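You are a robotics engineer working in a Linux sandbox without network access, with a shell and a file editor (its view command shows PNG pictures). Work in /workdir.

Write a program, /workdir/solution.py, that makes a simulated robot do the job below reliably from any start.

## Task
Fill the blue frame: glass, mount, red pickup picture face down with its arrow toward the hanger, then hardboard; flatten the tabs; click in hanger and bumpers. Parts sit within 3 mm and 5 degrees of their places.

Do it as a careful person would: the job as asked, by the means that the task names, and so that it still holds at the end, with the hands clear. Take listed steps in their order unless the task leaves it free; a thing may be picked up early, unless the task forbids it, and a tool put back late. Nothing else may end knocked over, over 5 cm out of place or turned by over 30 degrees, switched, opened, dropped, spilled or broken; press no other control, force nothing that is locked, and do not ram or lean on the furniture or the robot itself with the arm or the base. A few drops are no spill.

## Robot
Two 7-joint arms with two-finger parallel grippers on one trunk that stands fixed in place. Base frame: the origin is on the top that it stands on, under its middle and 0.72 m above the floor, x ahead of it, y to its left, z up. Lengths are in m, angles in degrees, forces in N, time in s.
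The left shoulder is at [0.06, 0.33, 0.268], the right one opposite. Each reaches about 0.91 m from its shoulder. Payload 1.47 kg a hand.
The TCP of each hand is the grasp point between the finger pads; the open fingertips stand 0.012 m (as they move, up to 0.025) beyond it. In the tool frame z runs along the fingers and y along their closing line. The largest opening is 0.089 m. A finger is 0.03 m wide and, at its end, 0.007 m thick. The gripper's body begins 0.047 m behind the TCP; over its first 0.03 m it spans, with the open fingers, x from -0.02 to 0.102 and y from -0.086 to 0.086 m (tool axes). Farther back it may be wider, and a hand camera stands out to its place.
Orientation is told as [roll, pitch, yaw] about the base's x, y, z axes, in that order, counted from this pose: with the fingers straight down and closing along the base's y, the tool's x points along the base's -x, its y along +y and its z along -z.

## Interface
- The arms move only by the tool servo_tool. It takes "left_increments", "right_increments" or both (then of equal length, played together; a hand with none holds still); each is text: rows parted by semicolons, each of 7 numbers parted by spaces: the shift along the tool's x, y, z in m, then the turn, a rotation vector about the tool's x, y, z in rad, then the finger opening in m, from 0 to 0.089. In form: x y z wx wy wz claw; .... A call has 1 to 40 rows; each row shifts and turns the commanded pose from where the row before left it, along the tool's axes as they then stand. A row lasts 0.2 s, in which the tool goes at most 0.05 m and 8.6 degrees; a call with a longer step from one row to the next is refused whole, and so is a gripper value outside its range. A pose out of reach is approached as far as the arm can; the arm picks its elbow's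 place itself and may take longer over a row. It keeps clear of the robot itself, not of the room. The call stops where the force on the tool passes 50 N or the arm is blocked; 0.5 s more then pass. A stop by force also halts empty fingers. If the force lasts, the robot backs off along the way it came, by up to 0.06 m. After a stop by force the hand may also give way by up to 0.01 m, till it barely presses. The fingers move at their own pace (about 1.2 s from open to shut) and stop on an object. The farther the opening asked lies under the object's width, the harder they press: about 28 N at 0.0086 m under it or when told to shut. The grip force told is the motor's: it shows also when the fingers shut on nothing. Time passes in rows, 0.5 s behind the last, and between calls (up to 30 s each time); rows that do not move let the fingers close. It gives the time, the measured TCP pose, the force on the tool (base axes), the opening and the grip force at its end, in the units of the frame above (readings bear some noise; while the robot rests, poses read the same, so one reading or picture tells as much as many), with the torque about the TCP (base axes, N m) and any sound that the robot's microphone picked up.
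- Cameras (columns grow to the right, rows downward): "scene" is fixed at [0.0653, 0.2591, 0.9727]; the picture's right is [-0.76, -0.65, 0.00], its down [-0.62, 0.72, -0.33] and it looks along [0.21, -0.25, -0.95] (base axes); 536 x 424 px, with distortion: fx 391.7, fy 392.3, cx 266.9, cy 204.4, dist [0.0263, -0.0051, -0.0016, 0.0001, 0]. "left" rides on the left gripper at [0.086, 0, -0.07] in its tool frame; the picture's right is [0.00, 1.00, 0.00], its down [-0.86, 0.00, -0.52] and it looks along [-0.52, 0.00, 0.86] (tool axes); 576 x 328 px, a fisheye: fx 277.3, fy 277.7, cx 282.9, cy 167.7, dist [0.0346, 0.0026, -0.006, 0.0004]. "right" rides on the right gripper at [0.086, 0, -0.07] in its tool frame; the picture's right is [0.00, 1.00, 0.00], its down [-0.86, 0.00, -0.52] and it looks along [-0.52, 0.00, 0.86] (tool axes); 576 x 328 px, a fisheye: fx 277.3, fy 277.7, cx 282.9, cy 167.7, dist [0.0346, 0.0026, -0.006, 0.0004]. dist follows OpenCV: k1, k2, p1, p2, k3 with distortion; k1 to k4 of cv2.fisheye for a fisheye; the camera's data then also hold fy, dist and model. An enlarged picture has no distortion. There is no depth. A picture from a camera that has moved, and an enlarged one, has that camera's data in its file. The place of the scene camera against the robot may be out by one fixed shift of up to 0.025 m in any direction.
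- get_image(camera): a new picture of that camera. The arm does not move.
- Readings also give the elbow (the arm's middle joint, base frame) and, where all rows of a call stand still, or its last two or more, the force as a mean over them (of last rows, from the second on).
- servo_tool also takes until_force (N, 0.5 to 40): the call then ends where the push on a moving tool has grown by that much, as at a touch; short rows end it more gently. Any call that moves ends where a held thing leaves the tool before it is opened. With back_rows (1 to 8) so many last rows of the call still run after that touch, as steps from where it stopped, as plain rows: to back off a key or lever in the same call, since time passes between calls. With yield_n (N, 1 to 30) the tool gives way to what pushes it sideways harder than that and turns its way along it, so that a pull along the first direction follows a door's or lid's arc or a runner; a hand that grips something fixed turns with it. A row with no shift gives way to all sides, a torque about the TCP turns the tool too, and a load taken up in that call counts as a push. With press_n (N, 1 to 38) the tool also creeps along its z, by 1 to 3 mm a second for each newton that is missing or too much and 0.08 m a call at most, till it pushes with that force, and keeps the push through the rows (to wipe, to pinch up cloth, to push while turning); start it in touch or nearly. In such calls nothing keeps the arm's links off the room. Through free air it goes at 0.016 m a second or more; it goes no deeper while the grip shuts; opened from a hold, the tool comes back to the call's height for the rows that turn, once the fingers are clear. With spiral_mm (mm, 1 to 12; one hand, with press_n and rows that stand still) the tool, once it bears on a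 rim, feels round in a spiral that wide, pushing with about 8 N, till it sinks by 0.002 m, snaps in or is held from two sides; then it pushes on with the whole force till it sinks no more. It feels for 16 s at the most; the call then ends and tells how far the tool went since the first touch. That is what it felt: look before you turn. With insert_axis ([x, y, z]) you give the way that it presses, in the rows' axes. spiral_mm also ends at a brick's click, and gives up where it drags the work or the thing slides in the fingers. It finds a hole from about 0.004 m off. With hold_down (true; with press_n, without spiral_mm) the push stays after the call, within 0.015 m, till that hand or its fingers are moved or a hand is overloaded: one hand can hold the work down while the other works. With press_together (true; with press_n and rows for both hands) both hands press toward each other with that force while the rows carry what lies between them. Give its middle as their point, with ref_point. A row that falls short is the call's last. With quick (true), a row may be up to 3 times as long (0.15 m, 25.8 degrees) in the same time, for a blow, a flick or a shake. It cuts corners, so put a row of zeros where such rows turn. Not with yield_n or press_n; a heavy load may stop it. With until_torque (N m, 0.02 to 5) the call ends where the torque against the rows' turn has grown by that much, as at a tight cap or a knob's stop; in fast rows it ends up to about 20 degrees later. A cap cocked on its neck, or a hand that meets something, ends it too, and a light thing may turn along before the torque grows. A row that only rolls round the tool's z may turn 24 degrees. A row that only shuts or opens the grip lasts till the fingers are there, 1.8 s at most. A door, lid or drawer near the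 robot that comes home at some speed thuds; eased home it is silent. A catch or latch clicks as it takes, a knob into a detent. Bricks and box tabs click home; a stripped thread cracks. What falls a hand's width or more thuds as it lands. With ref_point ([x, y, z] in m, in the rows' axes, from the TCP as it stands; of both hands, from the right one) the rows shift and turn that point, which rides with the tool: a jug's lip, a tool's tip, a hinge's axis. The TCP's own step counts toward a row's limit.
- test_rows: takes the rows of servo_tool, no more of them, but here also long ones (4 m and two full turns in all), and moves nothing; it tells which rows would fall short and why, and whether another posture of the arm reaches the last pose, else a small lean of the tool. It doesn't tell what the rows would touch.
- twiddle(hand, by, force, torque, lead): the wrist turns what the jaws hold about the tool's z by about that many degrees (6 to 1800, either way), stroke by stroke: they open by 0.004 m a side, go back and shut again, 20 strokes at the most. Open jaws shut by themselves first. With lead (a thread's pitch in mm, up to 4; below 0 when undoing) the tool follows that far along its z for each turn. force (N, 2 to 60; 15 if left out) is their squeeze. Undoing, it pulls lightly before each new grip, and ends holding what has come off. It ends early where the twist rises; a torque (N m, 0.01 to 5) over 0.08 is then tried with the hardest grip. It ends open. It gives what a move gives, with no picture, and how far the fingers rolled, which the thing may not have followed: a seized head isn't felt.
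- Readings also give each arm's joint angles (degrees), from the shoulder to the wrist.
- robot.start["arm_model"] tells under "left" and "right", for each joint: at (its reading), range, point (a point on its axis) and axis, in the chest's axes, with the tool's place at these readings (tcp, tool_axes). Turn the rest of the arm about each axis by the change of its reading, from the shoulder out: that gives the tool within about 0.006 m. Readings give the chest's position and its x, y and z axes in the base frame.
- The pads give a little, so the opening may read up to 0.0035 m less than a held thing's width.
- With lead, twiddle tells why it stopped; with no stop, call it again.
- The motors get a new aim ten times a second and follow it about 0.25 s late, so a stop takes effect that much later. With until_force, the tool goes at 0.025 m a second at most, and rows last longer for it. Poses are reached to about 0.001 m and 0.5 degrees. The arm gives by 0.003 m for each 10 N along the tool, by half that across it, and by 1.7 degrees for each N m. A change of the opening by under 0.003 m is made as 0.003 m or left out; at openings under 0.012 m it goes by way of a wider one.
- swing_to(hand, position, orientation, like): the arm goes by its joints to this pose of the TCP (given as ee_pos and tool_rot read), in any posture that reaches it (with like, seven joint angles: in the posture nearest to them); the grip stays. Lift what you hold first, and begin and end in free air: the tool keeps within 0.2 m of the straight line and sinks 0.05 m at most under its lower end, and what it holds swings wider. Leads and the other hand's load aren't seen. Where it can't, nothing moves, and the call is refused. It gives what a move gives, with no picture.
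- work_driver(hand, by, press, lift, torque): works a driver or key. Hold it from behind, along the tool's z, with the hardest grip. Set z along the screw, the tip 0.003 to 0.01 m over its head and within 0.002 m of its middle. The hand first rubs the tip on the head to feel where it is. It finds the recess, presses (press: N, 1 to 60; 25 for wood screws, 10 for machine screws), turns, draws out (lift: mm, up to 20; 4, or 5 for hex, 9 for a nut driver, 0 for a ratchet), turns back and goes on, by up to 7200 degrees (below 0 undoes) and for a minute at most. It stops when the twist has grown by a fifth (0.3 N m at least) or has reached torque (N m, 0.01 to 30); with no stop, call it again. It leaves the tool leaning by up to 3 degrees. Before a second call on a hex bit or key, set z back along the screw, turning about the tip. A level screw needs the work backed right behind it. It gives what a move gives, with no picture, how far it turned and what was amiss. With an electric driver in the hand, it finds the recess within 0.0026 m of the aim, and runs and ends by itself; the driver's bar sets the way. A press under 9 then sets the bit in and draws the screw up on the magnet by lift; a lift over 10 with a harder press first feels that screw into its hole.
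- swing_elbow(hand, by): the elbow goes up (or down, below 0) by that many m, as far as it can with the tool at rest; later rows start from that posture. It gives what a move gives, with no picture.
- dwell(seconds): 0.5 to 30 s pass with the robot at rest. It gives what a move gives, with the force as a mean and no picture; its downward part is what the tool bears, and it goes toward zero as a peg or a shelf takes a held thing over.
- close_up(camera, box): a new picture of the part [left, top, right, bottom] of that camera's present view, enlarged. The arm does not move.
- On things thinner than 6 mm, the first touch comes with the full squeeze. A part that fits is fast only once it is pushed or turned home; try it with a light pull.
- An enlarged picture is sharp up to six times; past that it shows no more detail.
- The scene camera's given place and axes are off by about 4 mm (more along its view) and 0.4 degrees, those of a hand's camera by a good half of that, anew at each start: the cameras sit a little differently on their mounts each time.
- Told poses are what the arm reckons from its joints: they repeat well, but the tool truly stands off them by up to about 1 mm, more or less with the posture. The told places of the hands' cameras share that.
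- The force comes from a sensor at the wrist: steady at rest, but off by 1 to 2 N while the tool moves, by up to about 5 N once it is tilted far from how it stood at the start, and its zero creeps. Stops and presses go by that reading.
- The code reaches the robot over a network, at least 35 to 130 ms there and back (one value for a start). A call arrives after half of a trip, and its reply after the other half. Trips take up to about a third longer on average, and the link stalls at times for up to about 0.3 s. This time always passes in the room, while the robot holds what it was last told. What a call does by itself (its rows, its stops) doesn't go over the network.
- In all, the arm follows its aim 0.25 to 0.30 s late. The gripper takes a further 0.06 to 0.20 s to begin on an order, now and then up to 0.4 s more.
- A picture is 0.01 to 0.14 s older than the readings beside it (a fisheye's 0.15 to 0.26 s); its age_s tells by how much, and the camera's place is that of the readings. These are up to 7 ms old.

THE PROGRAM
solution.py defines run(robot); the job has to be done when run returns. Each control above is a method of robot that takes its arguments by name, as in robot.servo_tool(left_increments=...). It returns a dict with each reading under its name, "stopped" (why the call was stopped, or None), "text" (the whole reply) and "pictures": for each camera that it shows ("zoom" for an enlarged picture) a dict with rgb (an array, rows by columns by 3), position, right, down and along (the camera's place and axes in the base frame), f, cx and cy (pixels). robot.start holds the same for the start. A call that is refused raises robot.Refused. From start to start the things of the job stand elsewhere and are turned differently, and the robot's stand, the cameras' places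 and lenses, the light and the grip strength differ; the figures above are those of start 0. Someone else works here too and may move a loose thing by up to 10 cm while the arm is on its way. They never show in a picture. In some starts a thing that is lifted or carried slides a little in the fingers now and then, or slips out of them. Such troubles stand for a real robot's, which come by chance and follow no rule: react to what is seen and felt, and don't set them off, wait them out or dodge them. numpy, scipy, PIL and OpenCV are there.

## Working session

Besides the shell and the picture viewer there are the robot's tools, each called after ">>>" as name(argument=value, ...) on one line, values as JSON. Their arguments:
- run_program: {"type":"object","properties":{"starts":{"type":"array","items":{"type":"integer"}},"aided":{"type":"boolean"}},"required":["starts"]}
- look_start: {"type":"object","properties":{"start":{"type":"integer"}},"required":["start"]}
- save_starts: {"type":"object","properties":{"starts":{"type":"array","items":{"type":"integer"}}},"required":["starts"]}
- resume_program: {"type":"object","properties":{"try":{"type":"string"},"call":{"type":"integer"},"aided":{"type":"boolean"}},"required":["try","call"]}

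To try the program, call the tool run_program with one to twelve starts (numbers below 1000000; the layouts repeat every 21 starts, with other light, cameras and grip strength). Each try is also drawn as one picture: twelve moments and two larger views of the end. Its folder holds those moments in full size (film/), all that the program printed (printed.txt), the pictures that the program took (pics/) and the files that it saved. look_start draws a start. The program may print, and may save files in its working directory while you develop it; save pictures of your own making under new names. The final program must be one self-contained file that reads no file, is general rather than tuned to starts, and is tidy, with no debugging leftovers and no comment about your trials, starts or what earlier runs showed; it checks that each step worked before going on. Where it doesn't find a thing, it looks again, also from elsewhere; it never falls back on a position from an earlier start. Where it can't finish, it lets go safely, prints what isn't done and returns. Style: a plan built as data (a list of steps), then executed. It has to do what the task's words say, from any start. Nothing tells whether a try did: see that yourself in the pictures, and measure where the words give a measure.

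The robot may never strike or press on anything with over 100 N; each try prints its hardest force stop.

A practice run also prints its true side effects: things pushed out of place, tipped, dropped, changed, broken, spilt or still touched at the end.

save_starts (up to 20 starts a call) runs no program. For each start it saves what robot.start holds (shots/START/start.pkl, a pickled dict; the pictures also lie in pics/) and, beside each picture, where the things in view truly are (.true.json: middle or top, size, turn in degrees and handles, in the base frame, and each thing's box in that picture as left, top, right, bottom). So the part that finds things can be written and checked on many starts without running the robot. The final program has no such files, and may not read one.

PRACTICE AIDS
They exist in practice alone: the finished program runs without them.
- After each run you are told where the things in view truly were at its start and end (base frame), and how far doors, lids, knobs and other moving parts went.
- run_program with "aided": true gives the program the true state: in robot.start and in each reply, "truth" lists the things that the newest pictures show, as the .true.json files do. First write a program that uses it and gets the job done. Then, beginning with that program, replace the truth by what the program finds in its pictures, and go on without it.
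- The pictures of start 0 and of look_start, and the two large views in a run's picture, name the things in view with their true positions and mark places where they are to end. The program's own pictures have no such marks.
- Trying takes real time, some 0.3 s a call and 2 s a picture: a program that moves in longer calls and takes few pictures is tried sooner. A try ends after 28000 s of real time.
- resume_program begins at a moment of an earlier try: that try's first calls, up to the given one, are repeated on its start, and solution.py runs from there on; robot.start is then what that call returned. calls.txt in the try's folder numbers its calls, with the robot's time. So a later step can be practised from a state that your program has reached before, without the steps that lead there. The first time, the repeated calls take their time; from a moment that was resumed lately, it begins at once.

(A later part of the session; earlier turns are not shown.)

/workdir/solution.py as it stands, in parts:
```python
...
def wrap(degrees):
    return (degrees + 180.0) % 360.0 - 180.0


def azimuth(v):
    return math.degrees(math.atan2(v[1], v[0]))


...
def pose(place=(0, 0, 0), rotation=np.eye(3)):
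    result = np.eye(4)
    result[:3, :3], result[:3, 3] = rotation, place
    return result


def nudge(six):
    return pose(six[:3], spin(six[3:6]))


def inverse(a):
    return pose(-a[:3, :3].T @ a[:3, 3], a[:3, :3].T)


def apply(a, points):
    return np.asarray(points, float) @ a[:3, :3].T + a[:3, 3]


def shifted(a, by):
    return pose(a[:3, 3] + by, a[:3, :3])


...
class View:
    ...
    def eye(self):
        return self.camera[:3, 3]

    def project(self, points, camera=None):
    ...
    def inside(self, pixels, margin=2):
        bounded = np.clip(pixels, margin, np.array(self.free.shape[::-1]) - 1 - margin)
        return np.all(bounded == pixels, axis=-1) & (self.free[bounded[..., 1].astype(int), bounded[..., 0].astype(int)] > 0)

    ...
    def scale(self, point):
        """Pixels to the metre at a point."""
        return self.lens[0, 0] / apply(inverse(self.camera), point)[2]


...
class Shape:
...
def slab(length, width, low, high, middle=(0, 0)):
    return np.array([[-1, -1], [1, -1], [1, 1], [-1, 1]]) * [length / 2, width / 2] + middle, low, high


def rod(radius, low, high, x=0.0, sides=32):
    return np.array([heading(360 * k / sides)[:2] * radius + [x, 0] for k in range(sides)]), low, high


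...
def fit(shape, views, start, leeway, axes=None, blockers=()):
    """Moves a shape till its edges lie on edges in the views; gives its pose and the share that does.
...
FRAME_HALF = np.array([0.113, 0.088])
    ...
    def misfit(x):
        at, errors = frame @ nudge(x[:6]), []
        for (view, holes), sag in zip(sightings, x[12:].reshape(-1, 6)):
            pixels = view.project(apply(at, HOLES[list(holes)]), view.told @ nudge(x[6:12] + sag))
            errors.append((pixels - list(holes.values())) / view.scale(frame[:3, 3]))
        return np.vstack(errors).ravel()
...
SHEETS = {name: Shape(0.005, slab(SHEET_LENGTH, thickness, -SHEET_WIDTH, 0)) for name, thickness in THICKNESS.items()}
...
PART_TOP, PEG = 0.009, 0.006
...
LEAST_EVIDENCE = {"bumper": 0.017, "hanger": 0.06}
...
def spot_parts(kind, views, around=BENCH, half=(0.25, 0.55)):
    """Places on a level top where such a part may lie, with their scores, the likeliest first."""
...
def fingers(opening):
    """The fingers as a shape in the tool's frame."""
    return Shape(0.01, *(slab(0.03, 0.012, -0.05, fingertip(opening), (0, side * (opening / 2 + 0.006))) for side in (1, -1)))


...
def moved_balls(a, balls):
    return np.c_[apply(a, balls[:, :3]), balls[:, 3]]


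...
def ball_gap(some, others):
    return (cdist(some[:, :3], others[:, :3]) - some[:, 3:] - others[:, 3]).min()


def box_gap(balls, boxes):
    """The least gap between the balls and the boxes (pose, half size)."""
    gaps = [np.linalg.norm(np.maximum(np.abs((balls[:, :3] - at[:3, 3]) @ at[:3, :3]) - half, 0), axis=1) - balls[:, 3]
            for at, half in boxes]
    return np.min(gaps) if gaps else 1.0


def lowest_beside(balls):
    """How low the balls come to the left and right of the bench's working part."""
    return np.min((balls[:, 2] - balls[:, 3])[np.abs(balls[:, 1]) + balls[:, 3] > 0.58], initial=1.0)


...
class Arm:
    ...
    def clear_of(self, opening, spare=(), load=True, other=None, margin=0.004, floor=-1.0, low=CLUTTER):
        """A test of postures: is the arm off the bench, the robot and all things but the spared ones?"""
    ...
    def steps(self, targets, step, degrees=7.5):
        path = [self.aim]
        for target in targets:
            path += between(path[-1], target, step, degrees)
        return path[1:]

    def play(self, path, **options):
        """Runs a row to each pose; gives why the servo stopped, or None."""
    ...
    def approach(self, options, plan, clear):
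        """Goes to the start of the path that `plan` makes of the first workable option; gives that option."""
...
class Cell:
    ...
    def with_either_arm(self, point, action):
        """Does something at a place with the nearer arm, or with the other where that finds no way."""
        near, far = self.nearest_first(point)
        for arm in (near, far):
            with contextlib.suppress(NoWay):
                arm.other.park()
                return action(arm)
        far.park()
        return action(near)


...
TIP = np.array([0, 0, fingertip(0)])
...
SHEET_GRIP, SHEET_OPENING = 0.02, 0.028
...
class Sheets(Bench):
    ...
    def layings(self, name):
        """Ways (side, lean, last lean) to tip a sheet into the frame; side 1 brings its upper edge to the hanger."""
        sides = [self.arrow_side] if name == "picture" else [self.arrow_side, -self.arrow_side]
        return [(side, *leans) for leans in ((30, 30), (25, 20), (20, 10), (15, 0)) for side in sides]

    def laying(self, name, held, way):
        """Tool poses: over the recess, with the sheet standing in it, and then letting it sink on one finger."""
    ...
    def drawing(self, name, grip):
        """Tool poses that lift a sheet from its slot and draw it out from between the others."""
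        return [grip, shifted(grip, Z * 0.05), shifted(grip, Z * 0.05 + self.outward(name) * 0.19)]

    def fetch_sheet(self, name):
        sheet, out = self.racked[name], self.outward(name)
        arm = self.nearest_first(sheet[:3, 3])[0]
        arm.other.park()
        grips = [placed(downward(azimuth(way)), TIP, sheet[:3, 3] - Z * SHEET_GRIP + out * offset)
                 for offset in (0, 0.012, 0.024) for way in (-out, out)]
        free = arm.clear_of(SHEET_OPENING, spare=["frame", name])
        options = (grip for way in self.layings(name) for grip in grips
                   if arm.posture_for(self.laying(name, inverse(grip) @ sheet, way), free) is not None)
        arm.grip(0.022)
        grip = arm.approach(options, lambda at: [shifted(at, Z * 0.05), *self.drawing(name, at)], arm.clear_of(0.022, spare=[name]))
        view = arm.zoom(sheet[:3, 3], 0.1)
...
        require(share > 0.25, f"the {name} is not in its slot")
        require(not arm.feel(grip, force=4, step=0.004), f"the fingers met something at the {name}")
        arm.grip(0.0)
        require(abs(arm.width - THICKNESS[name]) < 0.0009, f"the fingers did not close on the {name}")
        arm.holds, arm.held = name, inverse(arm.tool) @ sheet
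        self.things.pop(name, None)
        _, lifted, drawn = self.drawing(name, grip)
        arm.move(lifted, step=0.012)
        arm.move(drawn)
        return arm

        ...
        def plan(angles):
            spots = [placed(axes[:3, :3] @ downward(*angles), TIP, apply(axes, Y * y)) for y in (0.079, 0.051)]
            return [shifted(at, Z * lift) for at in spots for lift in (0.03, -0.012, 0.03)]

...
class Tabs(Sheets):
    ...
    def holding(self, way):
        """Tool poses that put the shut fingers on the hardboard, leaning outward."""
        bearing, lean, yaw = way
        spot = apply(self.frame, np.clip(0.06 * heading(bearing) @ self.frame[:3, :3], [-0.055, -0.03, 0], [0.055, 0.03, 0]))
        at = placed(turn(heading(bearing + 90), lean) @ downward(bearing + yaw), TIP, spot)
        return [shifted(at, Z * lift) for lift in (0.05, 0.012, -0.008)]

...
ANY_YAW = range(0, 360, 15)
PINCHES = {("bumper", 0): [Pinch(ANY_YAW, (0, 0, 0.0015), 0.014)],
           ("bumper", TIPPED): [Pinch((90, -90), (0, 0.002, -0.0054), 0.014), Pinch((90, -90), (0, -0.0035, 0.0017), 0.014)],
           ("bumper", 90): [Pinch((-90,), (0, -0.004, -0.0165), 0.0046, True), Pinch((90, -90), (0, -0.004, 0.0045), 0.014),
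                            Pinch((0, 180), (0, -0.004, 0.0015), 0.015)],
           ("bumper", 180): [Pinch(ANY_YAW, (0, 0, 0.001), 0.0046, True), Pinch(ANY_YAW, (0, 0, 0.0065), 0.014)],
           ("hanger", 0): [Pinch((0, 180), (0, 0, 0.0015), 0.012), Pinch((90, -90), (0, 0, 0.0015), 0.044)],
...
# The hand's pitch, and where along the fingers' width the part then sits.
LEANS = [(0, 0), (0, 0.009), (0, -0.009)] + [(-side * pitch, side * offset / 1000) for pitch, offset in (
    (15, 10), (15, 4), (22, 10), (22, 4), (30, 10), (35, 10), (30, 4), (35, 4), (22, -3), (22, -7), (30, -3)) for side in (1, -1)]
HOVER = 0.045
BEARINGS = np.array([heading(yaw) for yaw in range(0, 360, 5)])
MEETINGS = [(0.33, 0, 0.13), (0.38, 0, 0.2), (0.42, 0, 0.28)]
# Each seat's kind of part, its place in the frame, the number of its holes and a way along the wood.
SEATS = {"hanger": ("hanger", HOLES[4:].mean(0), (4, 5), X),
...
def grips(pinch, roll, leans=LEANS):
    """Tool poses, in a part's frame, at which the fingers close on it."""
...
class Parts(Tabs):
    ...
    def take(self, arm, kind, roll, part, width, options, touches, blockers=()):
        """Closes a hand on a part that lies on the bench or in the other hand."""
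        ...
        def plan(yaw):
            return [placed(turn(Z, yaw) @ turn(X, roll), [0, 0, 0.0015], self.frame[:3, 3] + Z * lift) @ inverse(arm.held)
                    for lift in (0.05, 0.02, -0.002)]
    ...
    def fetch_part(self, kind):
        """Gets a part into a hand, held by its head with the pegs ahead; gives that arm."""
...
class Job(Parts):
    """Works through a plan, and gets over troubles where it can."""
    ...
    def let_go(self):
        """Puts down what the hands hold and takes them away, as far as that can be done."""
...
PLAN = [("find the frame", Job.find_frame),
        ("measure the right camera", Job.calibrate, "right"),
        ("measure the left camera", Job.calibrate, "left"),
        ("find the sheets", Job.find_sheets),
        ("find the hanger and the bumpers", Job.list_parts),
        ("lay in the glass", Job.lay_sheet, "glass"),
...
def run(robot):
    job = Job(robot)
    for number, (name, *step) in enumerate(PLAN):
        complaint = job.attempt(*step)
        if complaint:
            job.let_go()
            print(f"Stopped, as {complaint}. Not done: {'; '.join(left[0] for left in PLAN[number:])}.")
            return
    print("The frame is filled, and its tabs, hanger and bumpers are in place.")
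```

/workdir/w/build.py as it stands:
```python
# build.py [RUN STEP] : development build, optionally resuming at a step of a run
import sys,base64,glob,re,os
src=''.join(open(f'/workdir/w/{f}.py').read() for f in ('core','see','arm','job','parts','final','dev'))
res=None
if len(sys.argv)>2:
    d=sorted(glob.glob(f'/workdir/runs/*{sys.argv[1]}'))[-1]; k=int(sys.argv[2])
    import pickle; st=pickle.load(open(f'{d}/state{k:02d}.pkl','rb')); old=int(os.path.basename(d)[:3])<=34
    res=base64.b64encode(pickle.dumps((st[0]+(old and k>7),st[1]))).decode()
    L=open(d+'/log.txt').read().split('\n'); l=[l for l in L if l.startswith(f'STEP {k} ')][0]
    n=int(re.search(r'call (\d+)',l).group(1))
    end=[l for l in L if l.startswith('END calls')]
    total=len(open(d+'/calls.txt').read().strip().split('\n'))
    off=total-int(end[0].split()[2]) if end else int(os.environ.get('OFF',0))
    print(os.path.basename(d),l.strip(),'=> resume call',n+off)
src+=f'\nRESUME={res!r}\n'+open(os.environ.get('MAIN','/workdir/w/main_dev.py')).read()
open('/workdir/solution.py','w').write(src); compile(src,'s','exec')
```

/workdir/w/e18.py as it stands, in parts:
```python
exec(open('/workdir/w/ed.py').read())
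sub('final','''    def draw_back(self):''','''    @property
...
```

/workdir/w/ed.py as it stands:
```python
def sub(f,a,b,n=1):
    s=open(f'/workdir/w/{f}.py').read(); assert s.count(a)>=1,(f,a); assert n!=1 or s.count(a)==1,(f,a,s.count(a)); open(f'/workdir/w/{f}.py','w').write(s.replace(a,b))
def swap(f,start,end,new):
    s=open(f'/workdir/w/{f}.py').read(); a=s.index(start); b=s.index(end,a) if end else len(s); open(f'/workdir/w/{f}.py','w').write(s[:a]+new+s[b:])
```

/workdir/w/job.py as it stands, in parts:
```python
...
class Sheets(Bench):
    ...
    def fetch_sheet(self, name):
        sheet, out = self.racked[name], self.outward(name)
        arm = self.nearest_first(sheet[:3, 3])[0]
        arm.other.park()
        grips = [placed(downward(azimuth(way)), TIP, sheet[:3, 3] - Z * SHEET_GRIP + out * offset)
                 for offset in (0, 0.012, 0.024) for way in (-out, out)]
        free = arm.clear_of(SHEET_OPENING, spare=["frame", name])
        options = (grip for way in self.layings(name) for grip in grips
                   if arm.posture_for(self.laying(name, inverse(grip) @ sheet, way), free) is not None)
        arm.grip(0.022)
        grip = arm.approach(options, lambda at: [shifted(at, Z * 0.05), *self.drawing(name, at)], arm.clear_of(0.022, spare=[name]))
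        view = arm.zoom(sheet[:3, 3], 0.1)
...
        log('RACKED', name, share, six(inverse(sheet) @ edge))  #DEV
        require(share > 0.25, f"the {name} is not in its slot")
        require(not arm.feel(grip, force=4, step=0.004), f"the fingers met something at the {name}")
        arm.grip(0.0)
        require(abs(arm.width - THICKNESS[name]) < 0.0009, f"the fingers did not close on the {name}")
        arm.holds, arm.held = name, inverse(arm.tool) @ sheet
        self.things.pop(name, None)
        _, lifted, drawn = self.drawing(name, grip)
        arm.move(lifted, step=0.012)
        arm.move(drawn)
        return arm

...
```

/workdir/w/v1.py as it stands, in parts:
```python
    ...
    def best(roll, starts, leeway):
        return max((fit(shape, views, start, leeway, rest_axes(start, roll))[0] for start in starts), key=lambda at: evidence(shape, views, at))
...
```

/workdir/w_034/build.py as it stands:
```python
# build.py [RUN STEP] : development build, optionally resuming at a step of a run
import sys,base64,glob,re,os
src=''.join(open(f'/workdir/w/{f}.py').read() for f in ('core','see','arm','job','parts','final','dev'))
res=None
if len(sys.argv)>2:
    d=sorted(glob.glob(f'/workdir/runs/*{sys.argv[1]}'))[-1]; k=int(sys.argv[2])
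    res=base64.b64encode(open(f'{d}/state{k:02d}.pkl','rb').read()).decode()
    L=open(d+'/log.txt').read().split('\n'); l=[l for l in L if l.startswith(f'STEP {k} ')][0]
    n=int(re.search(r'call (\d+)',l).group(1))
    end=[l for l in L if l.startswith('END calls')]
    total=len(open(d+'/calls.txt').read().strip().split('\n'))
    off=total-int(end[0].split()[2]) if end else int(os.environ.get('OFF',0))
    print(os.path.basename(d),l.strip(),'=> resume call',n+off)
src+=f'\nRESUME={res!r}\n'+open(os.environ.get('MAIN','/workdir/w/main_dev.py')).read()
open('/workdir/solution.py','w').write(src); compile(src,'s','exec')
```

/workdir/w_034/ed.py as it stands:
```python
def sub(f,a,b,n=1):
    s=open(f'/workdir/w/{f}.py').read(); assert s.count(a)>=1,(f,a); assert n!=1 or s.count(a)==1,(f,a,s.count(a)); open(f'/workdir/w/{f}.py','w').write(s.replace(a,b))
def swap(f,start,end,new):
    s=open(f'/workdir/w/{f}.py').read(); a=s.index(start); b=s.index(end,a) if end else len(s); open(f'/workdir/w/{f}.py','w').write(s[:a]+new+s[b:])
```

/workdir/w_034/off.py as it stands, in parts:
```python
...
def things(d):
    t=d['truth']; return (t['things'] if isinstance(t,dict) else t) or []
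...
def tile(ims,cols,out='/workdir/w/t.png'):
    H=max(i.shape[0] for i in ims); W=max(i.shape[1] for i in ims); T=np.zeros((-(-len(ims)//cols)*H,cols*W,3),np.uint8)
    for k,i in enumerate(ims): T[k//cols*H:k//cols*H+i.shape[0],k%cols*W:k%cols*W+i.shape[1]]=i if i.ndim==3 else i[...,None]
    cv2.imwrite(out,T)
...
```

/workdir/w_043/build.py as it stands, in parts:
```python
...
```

View /workdir/runs/047_start159/film.png

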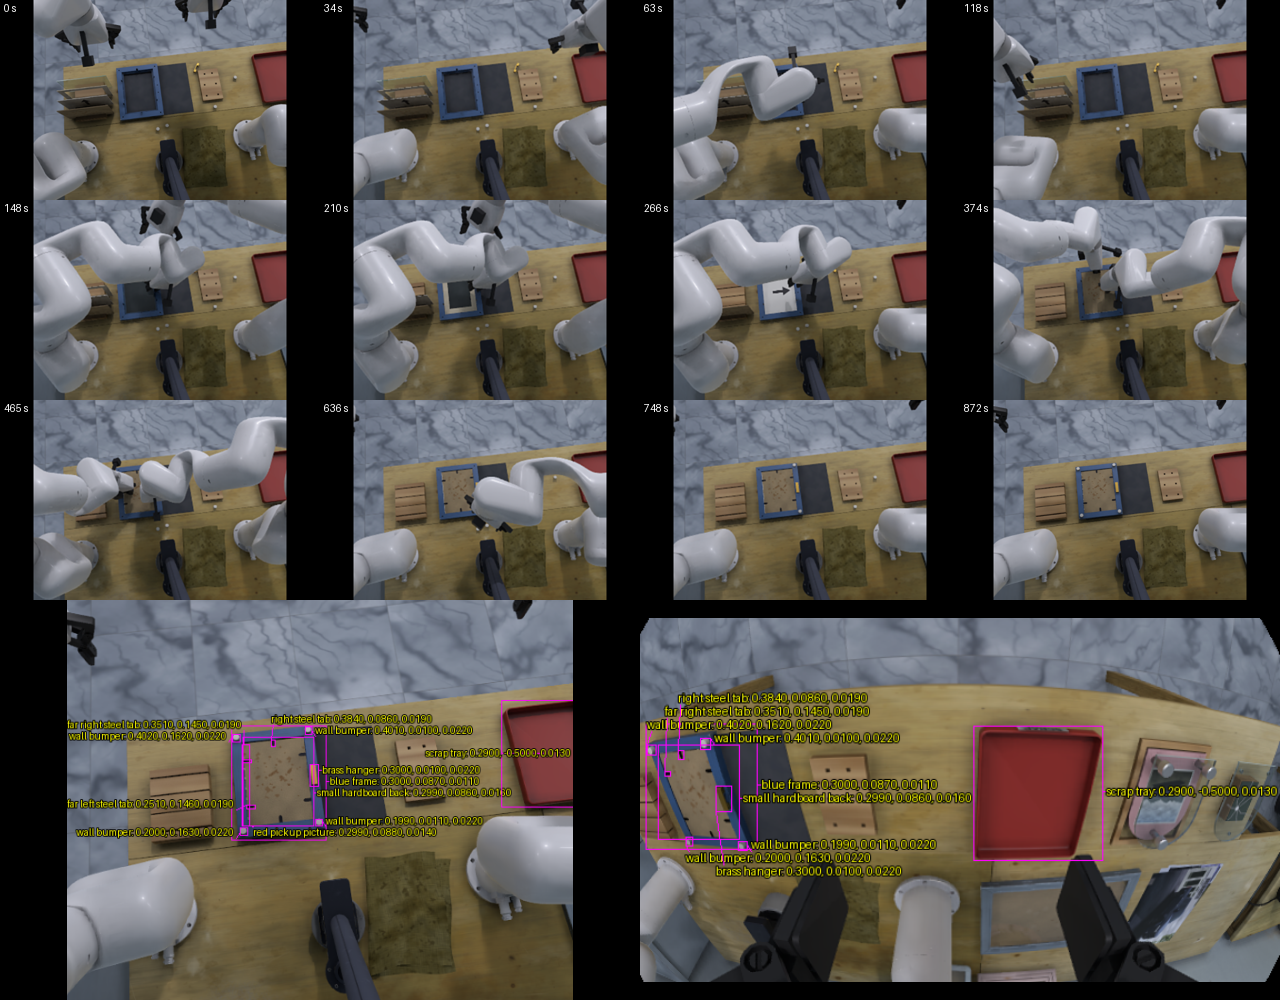

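```bash
cd /workdir && awk 'length>125{print FILENAME": "length": "$0}' w/{core,see,arm,job,parts,final,main_final}.py | grep -v "#DEV"
```

```text
w/see.py: 126:             shifts = [view.project(apply(moved(amounts + 0.01 * one) @ inverse(at), points)) - pixels for one in np.eye(size)]
w/see.py: 132:             seen.append((view, pixels, along, length / view.scale(at[:3, 3]), 100 * np.sum(shifts * (along[:, ::-1] * [1, -1]), 2)))
w/see.py: 128:         ring, beside = (outside < 0) & (outside > -0.026), (np.abs(outside + 0.013) < 0.035) & (np.abs(outside + 0.013) > 0.017)
w/see.py: 136:     doubt = np.r_[[0.02, 0.02, 0.0005, 0.01, 0.01, 0.2], [0.003] * 3, [0.005] * 3, np.tile([0.0004] * 3 + [0.0007] * 3, len(sightings))]
w/see.py: 128:     return frame @ nudge(best[:6]), nudge(best[6:12]), np.abs(best / doubt)[6:].max() < 4 and np.abs(misfit(best)).max() < 0.001
w/see.py: 129:     return np.median(np.vstack([view.sample(view.project(edge)[None])[0][view.inside(view.project(edge))] for view in views]), 0)
w/see.py: 135:                          slab(0.012, 0.012, 0, 0.006, (-0.016, 0)), rod(0.0018, -PEG, 0, 0.016, 12), rod(0.0018, -PEG, 0, -0.016, 12))}
w/see.py: 126: RESTS = {"bumper": [(0, PEG, [0]), (TIPPED, 0.0055, range(0, 360, 45)), (90, 0.007, range(0, 360, 45)), (180, PART_TOP, [0])],
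w/see.py: 129:         starts = [at_height(placed(turn(Z, yaw) @ turn(X, roll), [0, 0, 0.004], spot), near[2] + height + 0.002) for yaw in yaws]
w/see.py: 130:             at = best_fit(roll, [at @ pose(X * slide) for slide in np.linspace(-0.024, 0.024, 7)], (0.004, 0.002, 0.002, 0, 0, 3))
w/arm.py: 126:     return Shape(0.01, *(slab(0.03, 0.012, -0.05, fingertip(opening), (0, side * (opening / 2 + 0.006))) for side in (1, -1)))
w/arm.py: 130:                     and lowest_beside(links) > beside and box_gap(links, boxes) > 0.004 + margin and box_gap(tips, boxes) > margin
w/arm.py: 133:             if step < 0.0005 or start[2, 3] - self.aim[2, 3] > 0.025 or self.play(self.steps([shifted(self.aim, -Z * step)], 0.002)):
w/job.py: 127: TAB_TRACK = [(-0.016, 0.035), (-0.016, 0.011), (0.007, 0.011), (0.017, 0.007), (0.017, 0.012), (0.017, -0.006), (0.017, 0.035)]
w/job.py: 132:         grip = arm.approach(options, lambda at: [shifted(at, Z * 0.05), *self.drawing(name, at)], arm.clear_of(0.022, spare=[name]))
w/job.py: 130:         sheet, share = fit(shape, [view], sheet, (0.004, 0.0006, 0.004, 0, 3, 0), pose(apply(arm.tool, TIP), sheet[:3, :3]), hand)
w/job.py: 131:         ways = [(holder.sign * 90 + swing, lean, yaw) for lean in (20, 30) for swing in (0, 25, -25, 50, -50) for yaw in (90, -90)]
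w/job.py: 132:         _, low, deep = self.holding(holder.approach(filter(leaves_room, ways), self.holding, holder.clear_of(0.0, spare=["frame"])))
w/parts.py: 130:     (15, 10), (15, 4), (22, 10), (22, 4), (30, 10), (35, 10), (30, 4), (35, 4), (22, -3), (22, -7), (30, -3)) for side in (1, -1)]
w/parts.py: 139:     chances = np.array([np.clip(met - sweep(moved_balls(part @ grip, finger_balls(opening)), height), 0, 0.006).sum() for grip in options])
w/parts.py: 132:                 ball, on_frame = np.array([[*spot[0], 0.012]]), np.all(np.abs(apply(inverse(self.frame), spot[0])[:2]) < FRAME_HALF)
w/parts.py: 138:                 possible = box_gap(ball, fixtures + taken) > 0 and ball_gap(ball, self.bases) > -0.008 and on_frame == (spot[0][2] > 0.01)
w/parts.py: 133:             spots = sorted(spot_parts(kind, views) + spot_parts(kind, views, self.frame, (0.14, 0.14)), key=likelihood, reverse=True)
w/parts.py: 135:                     return min([110] + [abs(wrap(yaw - azimuth(view.camera[:3, 2]))) for view in views]) - 0.1 * abs(wrap(yaw - first))
w/parts.py: 131:         own = [name for name, (at, _) in self.things.items() if name.startswith("loose") and np.hypot(*(at - part)[:2, 3]) < 0.018]
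w/parts.py: 126:             require(evidence(PARTS[kind], [view], part, hands) > 0.5 * LEAST_EVIDENCE[kind], f"the {kind} is no longer there")
w/parts.py: 143:             touches.append((moved_balls(arm.tool, finger_balls(opening))[:, 2].min() - 0.002, moved_balls(part @ grip, finger_balls(opening))))
w/parts.py: 142:                 arm = self.with_either_arm(spot, lambda arm: self.take(arm, kind, roll, part, pinch.width, list(grips(pinch, roll)), touches))
w/parts.py: 128:         over, low, deep = plan(arm.approach(ANY_YAW, plan, arm.clear_of(opening, spare=["frame"], load=False, low=CLUTTER / 2)))
w/parts.py: 139:         self.take(taker, kind, 0, giver.tool @ giver.held, PINCHES[kind, 0][0].width, meeting[1], [], [(fingers(giver.width), giver.tool)])
w/parts.py: 132:             return [placed(downward(yaw), TIP, apply(self.seat(name, 0), Z * (PART_TOP + lift))) for lift in (0.025, 0.008, -0.004)]
w/parts.py: 133:         yaws = sorted(azimuth(self.frame[:3, 0]) + np.array(PINCHES[kind, 0][0].yaws), key=lambda yaw: gap(arm.aim, plan(yaw)[0])[1])
```

```bash
cd /workdir && python w/make.py >/dev/null && cp solution.py w/before_wrap.py && cat > w/e19.py <<'E'
exec(open('/workdir/w/ed.py').read())
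def brk(f,before,after,indent): sub(f,before+' '+after,before+'\n'+' '*indent+after)
brk('see','@ inverse(at), points)) - pixels','for one in np.eye(size)]',22)
brk('see','length / view.scale(at[:3, 3]),','100 * np.sum(shifts',25)
sub('see','''        ring, beside = (outside < 0) & (outside > -0.026), (np.abs(outside + 0.013) < 0.035) & (np.abs(outside + 0.013) > 0.017)
''','''        ring = (outside < 0) & (outside > -0.026)
        beside = (np.abs(outside + 0.013) < 0.035) & (np.abs(outside + 0.013) > 0.017)
''')
brk('see','[0.003] * 3, [0.005] * 3,','np.tile([0.0004]',18)
sub('see','''    return frame @ nudge(best[:6]), nudge(best[6:12]), np.abs(best / doubt)[6:].max() < 4 and np.abs(misfit(best)).max() < 0.001
''','''    sound = np.abs(best / doubt)[6:].max() < 4 and np.abs(misfit(best)).max() < 0.001
    return frame @ nudge(best[:6]), nudge(best[6:12]), sound
''')
brk('see','[view.inside(view.project(edge))]','for view in views]), 0)',32)
sub('see','''slab(0.012, 0.012, 0, 0.006, (-0.016, 0)), rod(0.0018, -PEG, 0, 0.016, 12), rod''','''slab(0.012, 0.012, 0, 0.006, (-0.016, 0)),
                         rod(0.0018, -PEG, 0, 0.016, 12), rod''')
brk('see','(90, 0.007, range(0, 360, 45)),','(180, PART_TOP, [0])],',20)
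brk('see','near[2] + height + 0.002)','for yaw in yaws]',18)
brk('see','np.linspace(-0.024, 0.024, 7)],','(0.004, 0.002, 0.002, 0, 0, 3))',26)
brk('arm','(0, side * (opening / 2 + 0.006)))','for side in (1, -1)))',25)
brk('arm','and lowest_beside(links) > beside','and box_gap(links, boxes)',20)
sub('arm','''            if step < 0.0005 or start[2, 3] - self.aim[2, 3] > 0.025 or self.play(self.steps([shifted(self.aim, -Z * step)], 0.002)):
                break
''','''            if step < 0.0005 or start[2, 3] - self.aim[2, 3] > 0.025:
                break
            if self.play(self.steps([shifted(self.aim, -Z * step)], 0.002)):
                break
''')
brk('job','(0.017, 0.007),','(0.017, 0.012),',13)
brk('job','*self.drawing(name, at)],','arm.clear_of(0.022, spare=[name]))',28)
brk('job','(0.004, 0.0006, 0.004, 0, 3, 0),','pose(apply(arm.tool, TIP)',27)
brk('job','(holder.sign * 90 + swing, lean, yaw)','for lean in (20, 30)',16)
sub('job','''        _, low, deep = self.holding(holder.approach(filter(leaves_room, ways), self.holding, holder.clear_of(0.0, spare=["frame"])))
''','''        way = holder.approach(filter(leaves_room, ways), self.holding, holder.clear_of(0.0, spare=["frame"]))
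        _, low, deep = self.holding(way)
''')
sub('job','edge, share = fit(SHEETS[name]','_, share = fit(SHEETS[name]')
sub('job',"log('RACKED', name, share, six(inverse(sheet) @ edge))","log('RACKED', name, share)")
sub('parts','''LEANS = [(0, 0), (0, 0.009), (0, -0.009)] + [(-side * pitch, side * offset / 1000) for pitch, offset in (
    (15, 10), (15, 4), (22, 10), (22, 4), (30, 10), (35, 10), (30, 4), (35, 4), (22, -3), (22, -7), (30, -3)) for side in (1, -1)]
''','''LEANS = [(0, 0), (0, 0.009), (0, -0.009)] + [
    (-side * pitch, side * offset / 1000)
    for pitch, offset in ((15, 10), (15, 4), (22, 10), (22, 4), (30, 10), (35, 10), (30, 4), (35, 4),
                          (22, -3), (22, -7), (30, -3))
    for side in (1, -1)]
''')
brk('parts','height), 0, 0.006).sum()','for grip in options])',24)
sub('parts','''                ball, on_frame = np.array([[*spot[0], 0.012]]), np.all(np.abs(apply(inverse(self.frame), spot[0])[:2]) < FRAME_HALF)
                possible = box_gap(ball, fixtures + taken) > 0 and ball_gap(ball, self.bases) > -0.008 and on_frame == (spot[0][2] > 0.01)
                return possible * spot[1] * 0.5 ** sum(np.linalg.norm(spot[0] - place) < 0.02 for place in self.barren)
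            spots = sorted(spot_parts(kind, views) + spot_parts(kind, views, self.frame, (0.14, 0.14)), key=likelihood, reverse=True)
''','''                ball = np.array([[*spot[0], 0.012]])
                on_frame = np.all(np.abs(apply(inverse(self.frame), spot[0])[:2]) < FRAME_HALF)
                possible = (box_gap(ball, fixtures + taken) > 0 and ball_gap(ball, self.bases) > -0.008
                            and on_frame == (spot[0][2] > 0.01))
                return possible * spot[1] * 0.5 ** sum(np.linalg.norm(spot[0] - place) < 0.02 for place in self.barren)
            spots = spot_parts(kind, views) + spot_parts(kind, views, self.frame, (0.14, 0.14))
            spots.sort(key=likelihood, reverse=True)
''')
sub('parts','''                    return min([110] + [abs(wrap(yaw - azimuth(view.camera[:3, 2]))) for view in views]) - 0.1 * abs(wrap(yaw - first))
''','''                    apart = [abs(wrap(yaw - azimuth(view.camera[:3, 2]))) for view in views]
                    return min([110] + apart) - 0.1 * abs(wrap(yaw - first))
''')
brk('parts','own = [name for name, (at, _) in self.things.items()','if name.startswith("loose")',15)
brk('parts','> 0.5 * LEAST_EVIDENCE[kind],','f"the {kind} is no longer there")',20)
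brk('parts','[:, 2].min() - 0.002,','moved_balls(part @ grip',28)
sub('parts','''            with contextlib.suppress(NoWay):
                arm = self.with_either_arm(spot, lambda arm: self.take(arm, kind, roll, part, pinch.width, list(grips(pinch, roll)), touches))
''','''            options = list(grips(pinch, roll))
            with contextlib.suppress(NoWay):
                arm = self.with_either_arm(spot, lambda arm: self.take(arm, kind, roll, part, pinch.width, options, touches))
''')
brk('parts','over, low, deep = plan(arm.approach(ANY_YAW, plan,','arm.clear_of(opening',44)
brk('parts','meeting[1], [],','[(fingers(giver.width)',18)
brk('parts','Z * (PART_TOP + lift)))','for lift in (0.025',20)
brk('parts','np.array(PINCHES[kind, 0][0].yaws),','key=lambda yaw',22)
sub('main_final','for number, (name, *step) in enumerate(PLAN):','for number, (_, *step) in enumerate(PLAN):')
E
python w/e19.py && python w/make.py && python - <<'E'
import ast,difflib
a,b=(ast.unparse(ast.parse(open(f).read())).split('\n') for f in('/workdir/w/before_wrap.py','/workdir/solution.py'))
print('\n'.join(l[:150] for l in difflib.unified_diff(a,b,n=0,lineterm='') if not l.startswith('@@')))
E
cat > w/x6.py <<'E'


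def run(robot):
    import base64
    robot=Spy(robot); job=Job(robot)
    first,d=pickle.loads(base64.b64decode(RESUME))
    for a,s in zip(job.arms,d.pop('_arms')): a.__dict__.update(s)
    job.__dict__.update(d)
    if first==5:
        arm=job.fetch_sheet('glass')
        arm.approach(job.layings('glass'), lambda way: job.laying('glass', arm.held, way), arm.clear_of(SHEET_OPENING, spare=["frame"], load=False))
    else:
        job.fetch_part('bumper')
    log('LETGO'); job.let_go(); print([a.holds for a in job.arms]); log('END calls',robot.n)
E
MAIN=w/x6.py python w/build.py 047_start159 5
```

```text
1793 lines, longest 125 over 130: 0
--- 
+++ 
-        ring, beside = ((outside < 0) & (outside > -0.026), (np.abs(outside + 0.013) < 0.035) & (np.abs(outside + 0.013) > 0.017))
+        ring = (outside < 0) & (outside > -0.026)
+        beside = (np.abs(outside + 0.013) < 0.035) & (np.abs(outside + 0.013) > 0.017)
-    return (frame @ nudge(best[:6]), nudge(best[6:12]), np.abs(best / doubt)[6:].max() < 4 and np.abs(misfit(best)).max() < 0.001)
+    sound = np.abs(best / doubt)[6:].max() < 4 and np.abs(misfit(best)).max() < 0.001
+    return (frame @ nudge(best[:6]), nudge(best[6:12]), sound)
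-            if step < 0.0005 or start[2, 3] - self.aim[2, 3] > 0.025 or self.play(self.steps([shifted(self.aim, -Z * step)], 0.002)):
+            if step < 0.0005 or start[2, 3] - self.aim[2, 3] > 0.025:
+                break
+            if self.play(self.steps([shifted(self.aim, -Z * step)], 0.002)):
-        edge, share = fit(SHEETS[name], [view], sheet, (0, 0.002, 0, 0, 0, 0), sheet, [(fingers(0.022), arm.tool)])
+        _, share = fit(SHEETS[name], [view], sheet, (0, 0.002, 0, 0, 0, 0), sheet, [(fingers(0.022), arm.tool)])
-        _, low, deep = self.holding(holder.approach(filter(leaves_room, ways), self.holding, holder.clear_of(0.0, spare=['frame'])))
+        way = holder.approach(filter(leaves_room, ways), self.holding, holder.clear_of(0.0, spare=['frame']))
+        _, low, deep = self.holding(way)
-                ball, on_frame = (np.array([[*spot[0], 0.012]]), np.all(np.abs(apply(inverse(self.frame), spot[0])[:2]) < FRAME_HALF))
+                ball = np.array([[*spot[0], 0.012]])
+                on_frame = np.all(np.abs(apply(inverse(self.frame), spot[0])[:2]) < FRAME_HALF)
-            spots = sorted(spot_parts(kind, views) + spot_parts(kind, views, self.frame, (0.14, 0.14)), key=likelihood, reverse=True)
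+            spots = spot_parts(kind, views) + spot_parts(kind, views, self.frame, (0.14, 0.14))
+            spots.sort(key=likelihood, reverse=True)
-                    return min([110] + [abs(wrap(yaw - azimuth(view.camera[:3, 2]))) for view in views]) - 0.1 * abs(wrap(yaw - first))
+                    apart = [abs(wrap(yaw - azimuth(view.camera[:3, 2]))) for view in views]
+                    return min([110] + apart) - 0.1 * abs(wrap(yaw - first))
+            options = list(grips(pinch, roll))
-                arm = self.with_either_arm(spot, lambda arm: self.take(arm, kind, roll, part, pinch.width, list(grips(pinch, roll)), touches))
+                arm = self.with_either_arm(spot, lambda arm: self.take(arm, kind, roll, part, pinch.width, options, touches))
-    for number, (name, *step) in enumerate(PLAN):
+    for number, (_, *step) in enumerate(PLAN):
047_start159 STEP 5 lay in the glass call 56 t 107.8 => resume call 56
```

>>> resume_program(try="047_start159", call=56, aided=true)

```text
start 159: the program ran to its end; ended at 144 s after 24 calls; force stops 0; side effects: none; picture: runs/048_start159/film.png
truly, at the start (base frame, m): blue frame middle [0.295, 0.083, 0.011], turned 0.0 degrees; glass pane middle [0.332, 0.285, 0.069], turned 90.0 degrees; window mount middle [0.294, 0.285, 0.069], turned 90.0 degrees; red pickup picture middle [0.256, 0.285, 0.069], turned 90.0 degrees; small hardboard back middle [0.218, 0.285, 0.069], turned 90.0 degrees; wall bumper middle [0.13, 0.026, 0.008], turned -102.0 degrees; wall bumper middle [0.308, -0.325, 0.008], turned 93.0 degrees; wall bumper middle [0.14, -0.012, 0.008], turned 52.0 degrees; wall bumper middle [0.192, -0.217, 0.008], turned 1.0 degrees; brass hanger middle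 [0.372, -0.173, 0.006], turned 149.0 degrees; far right steel tab middle [0.345, 0.151, 0.026], turned to 100.0 degrees (shut 0.0, open 100.0); far left steel tab middle [0.245, 0.151, 0.026], turned to 100.0 degrees (shut 0.0, open 100.0); left steel tab middle [0.203, 0.083, 0.026], turned to 100.0 degrees (shut 0.0, open 100.0); near left steel tab middle [0.246, 0.015, 0.026], turned to 100.0 degrees (shut 0.0, open 100.0)
truly, at the end (base frame, m): blue frame middle [0.295, 0.083, 0.011], turned 0.0 degrees; glass pane middle [0.332, 0.286, 0.069], turned 90.0 degrees; window mount middle [0.294, 0.285, 0.069], turned 90.0 degrees; red pickup picture middle [0.256, 0.285, 0.069], turned 90.0 degrees; small hardboard back middle [0.218, 0.285, 0.069], turned 90.0 degrees; wall bumper middle [0.13, 0.026, 0.008], turned -102.0 degrees; wall bumper middle [0.308, -0.325, 0.008], turned 93.0 degrees; wall bumper middle [0.14, -0.012, 0.008], turned 52.0 degrees; wall bumper middle [0.192, -0.217, 0.008], turned 1.0 degrees; brass hanger middle [0.372, -0.173, 0.006], turned 149.0 degrees; scrap tray middle [0.29, -0.5, 0.013], turned 90.0 degrees; far right steel tab middle [0.345, 0.151, 0.026], turned to 100.0 degrees (shut 0.0, open 100.0)
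truly, parts that move: far right steel tab turns from 0 (shut) to 100 (open) degrees: 100 at the start, 100 to 100 on the way, 100 at the end; far left steel tab turns from 0 (shut) to 100 (open) degrees: 100 at the start, 100 to 100 on the way, 100 at the end; left steel tab turns from 0 (shut) to 100 (open) degrees: 100 at the start, 100 to 100 on the way, 100 at the end; near left steel tab turns from 0 (shut) to 100 (open) degrees: 100 at the start, 100 to 100 on the way, 100 at the end; near right steel tab turns from 0 (shut) to 100 (open) degrees: 100 at the start, 100 to 100 on the way, 100 at the end
[None, None]
```

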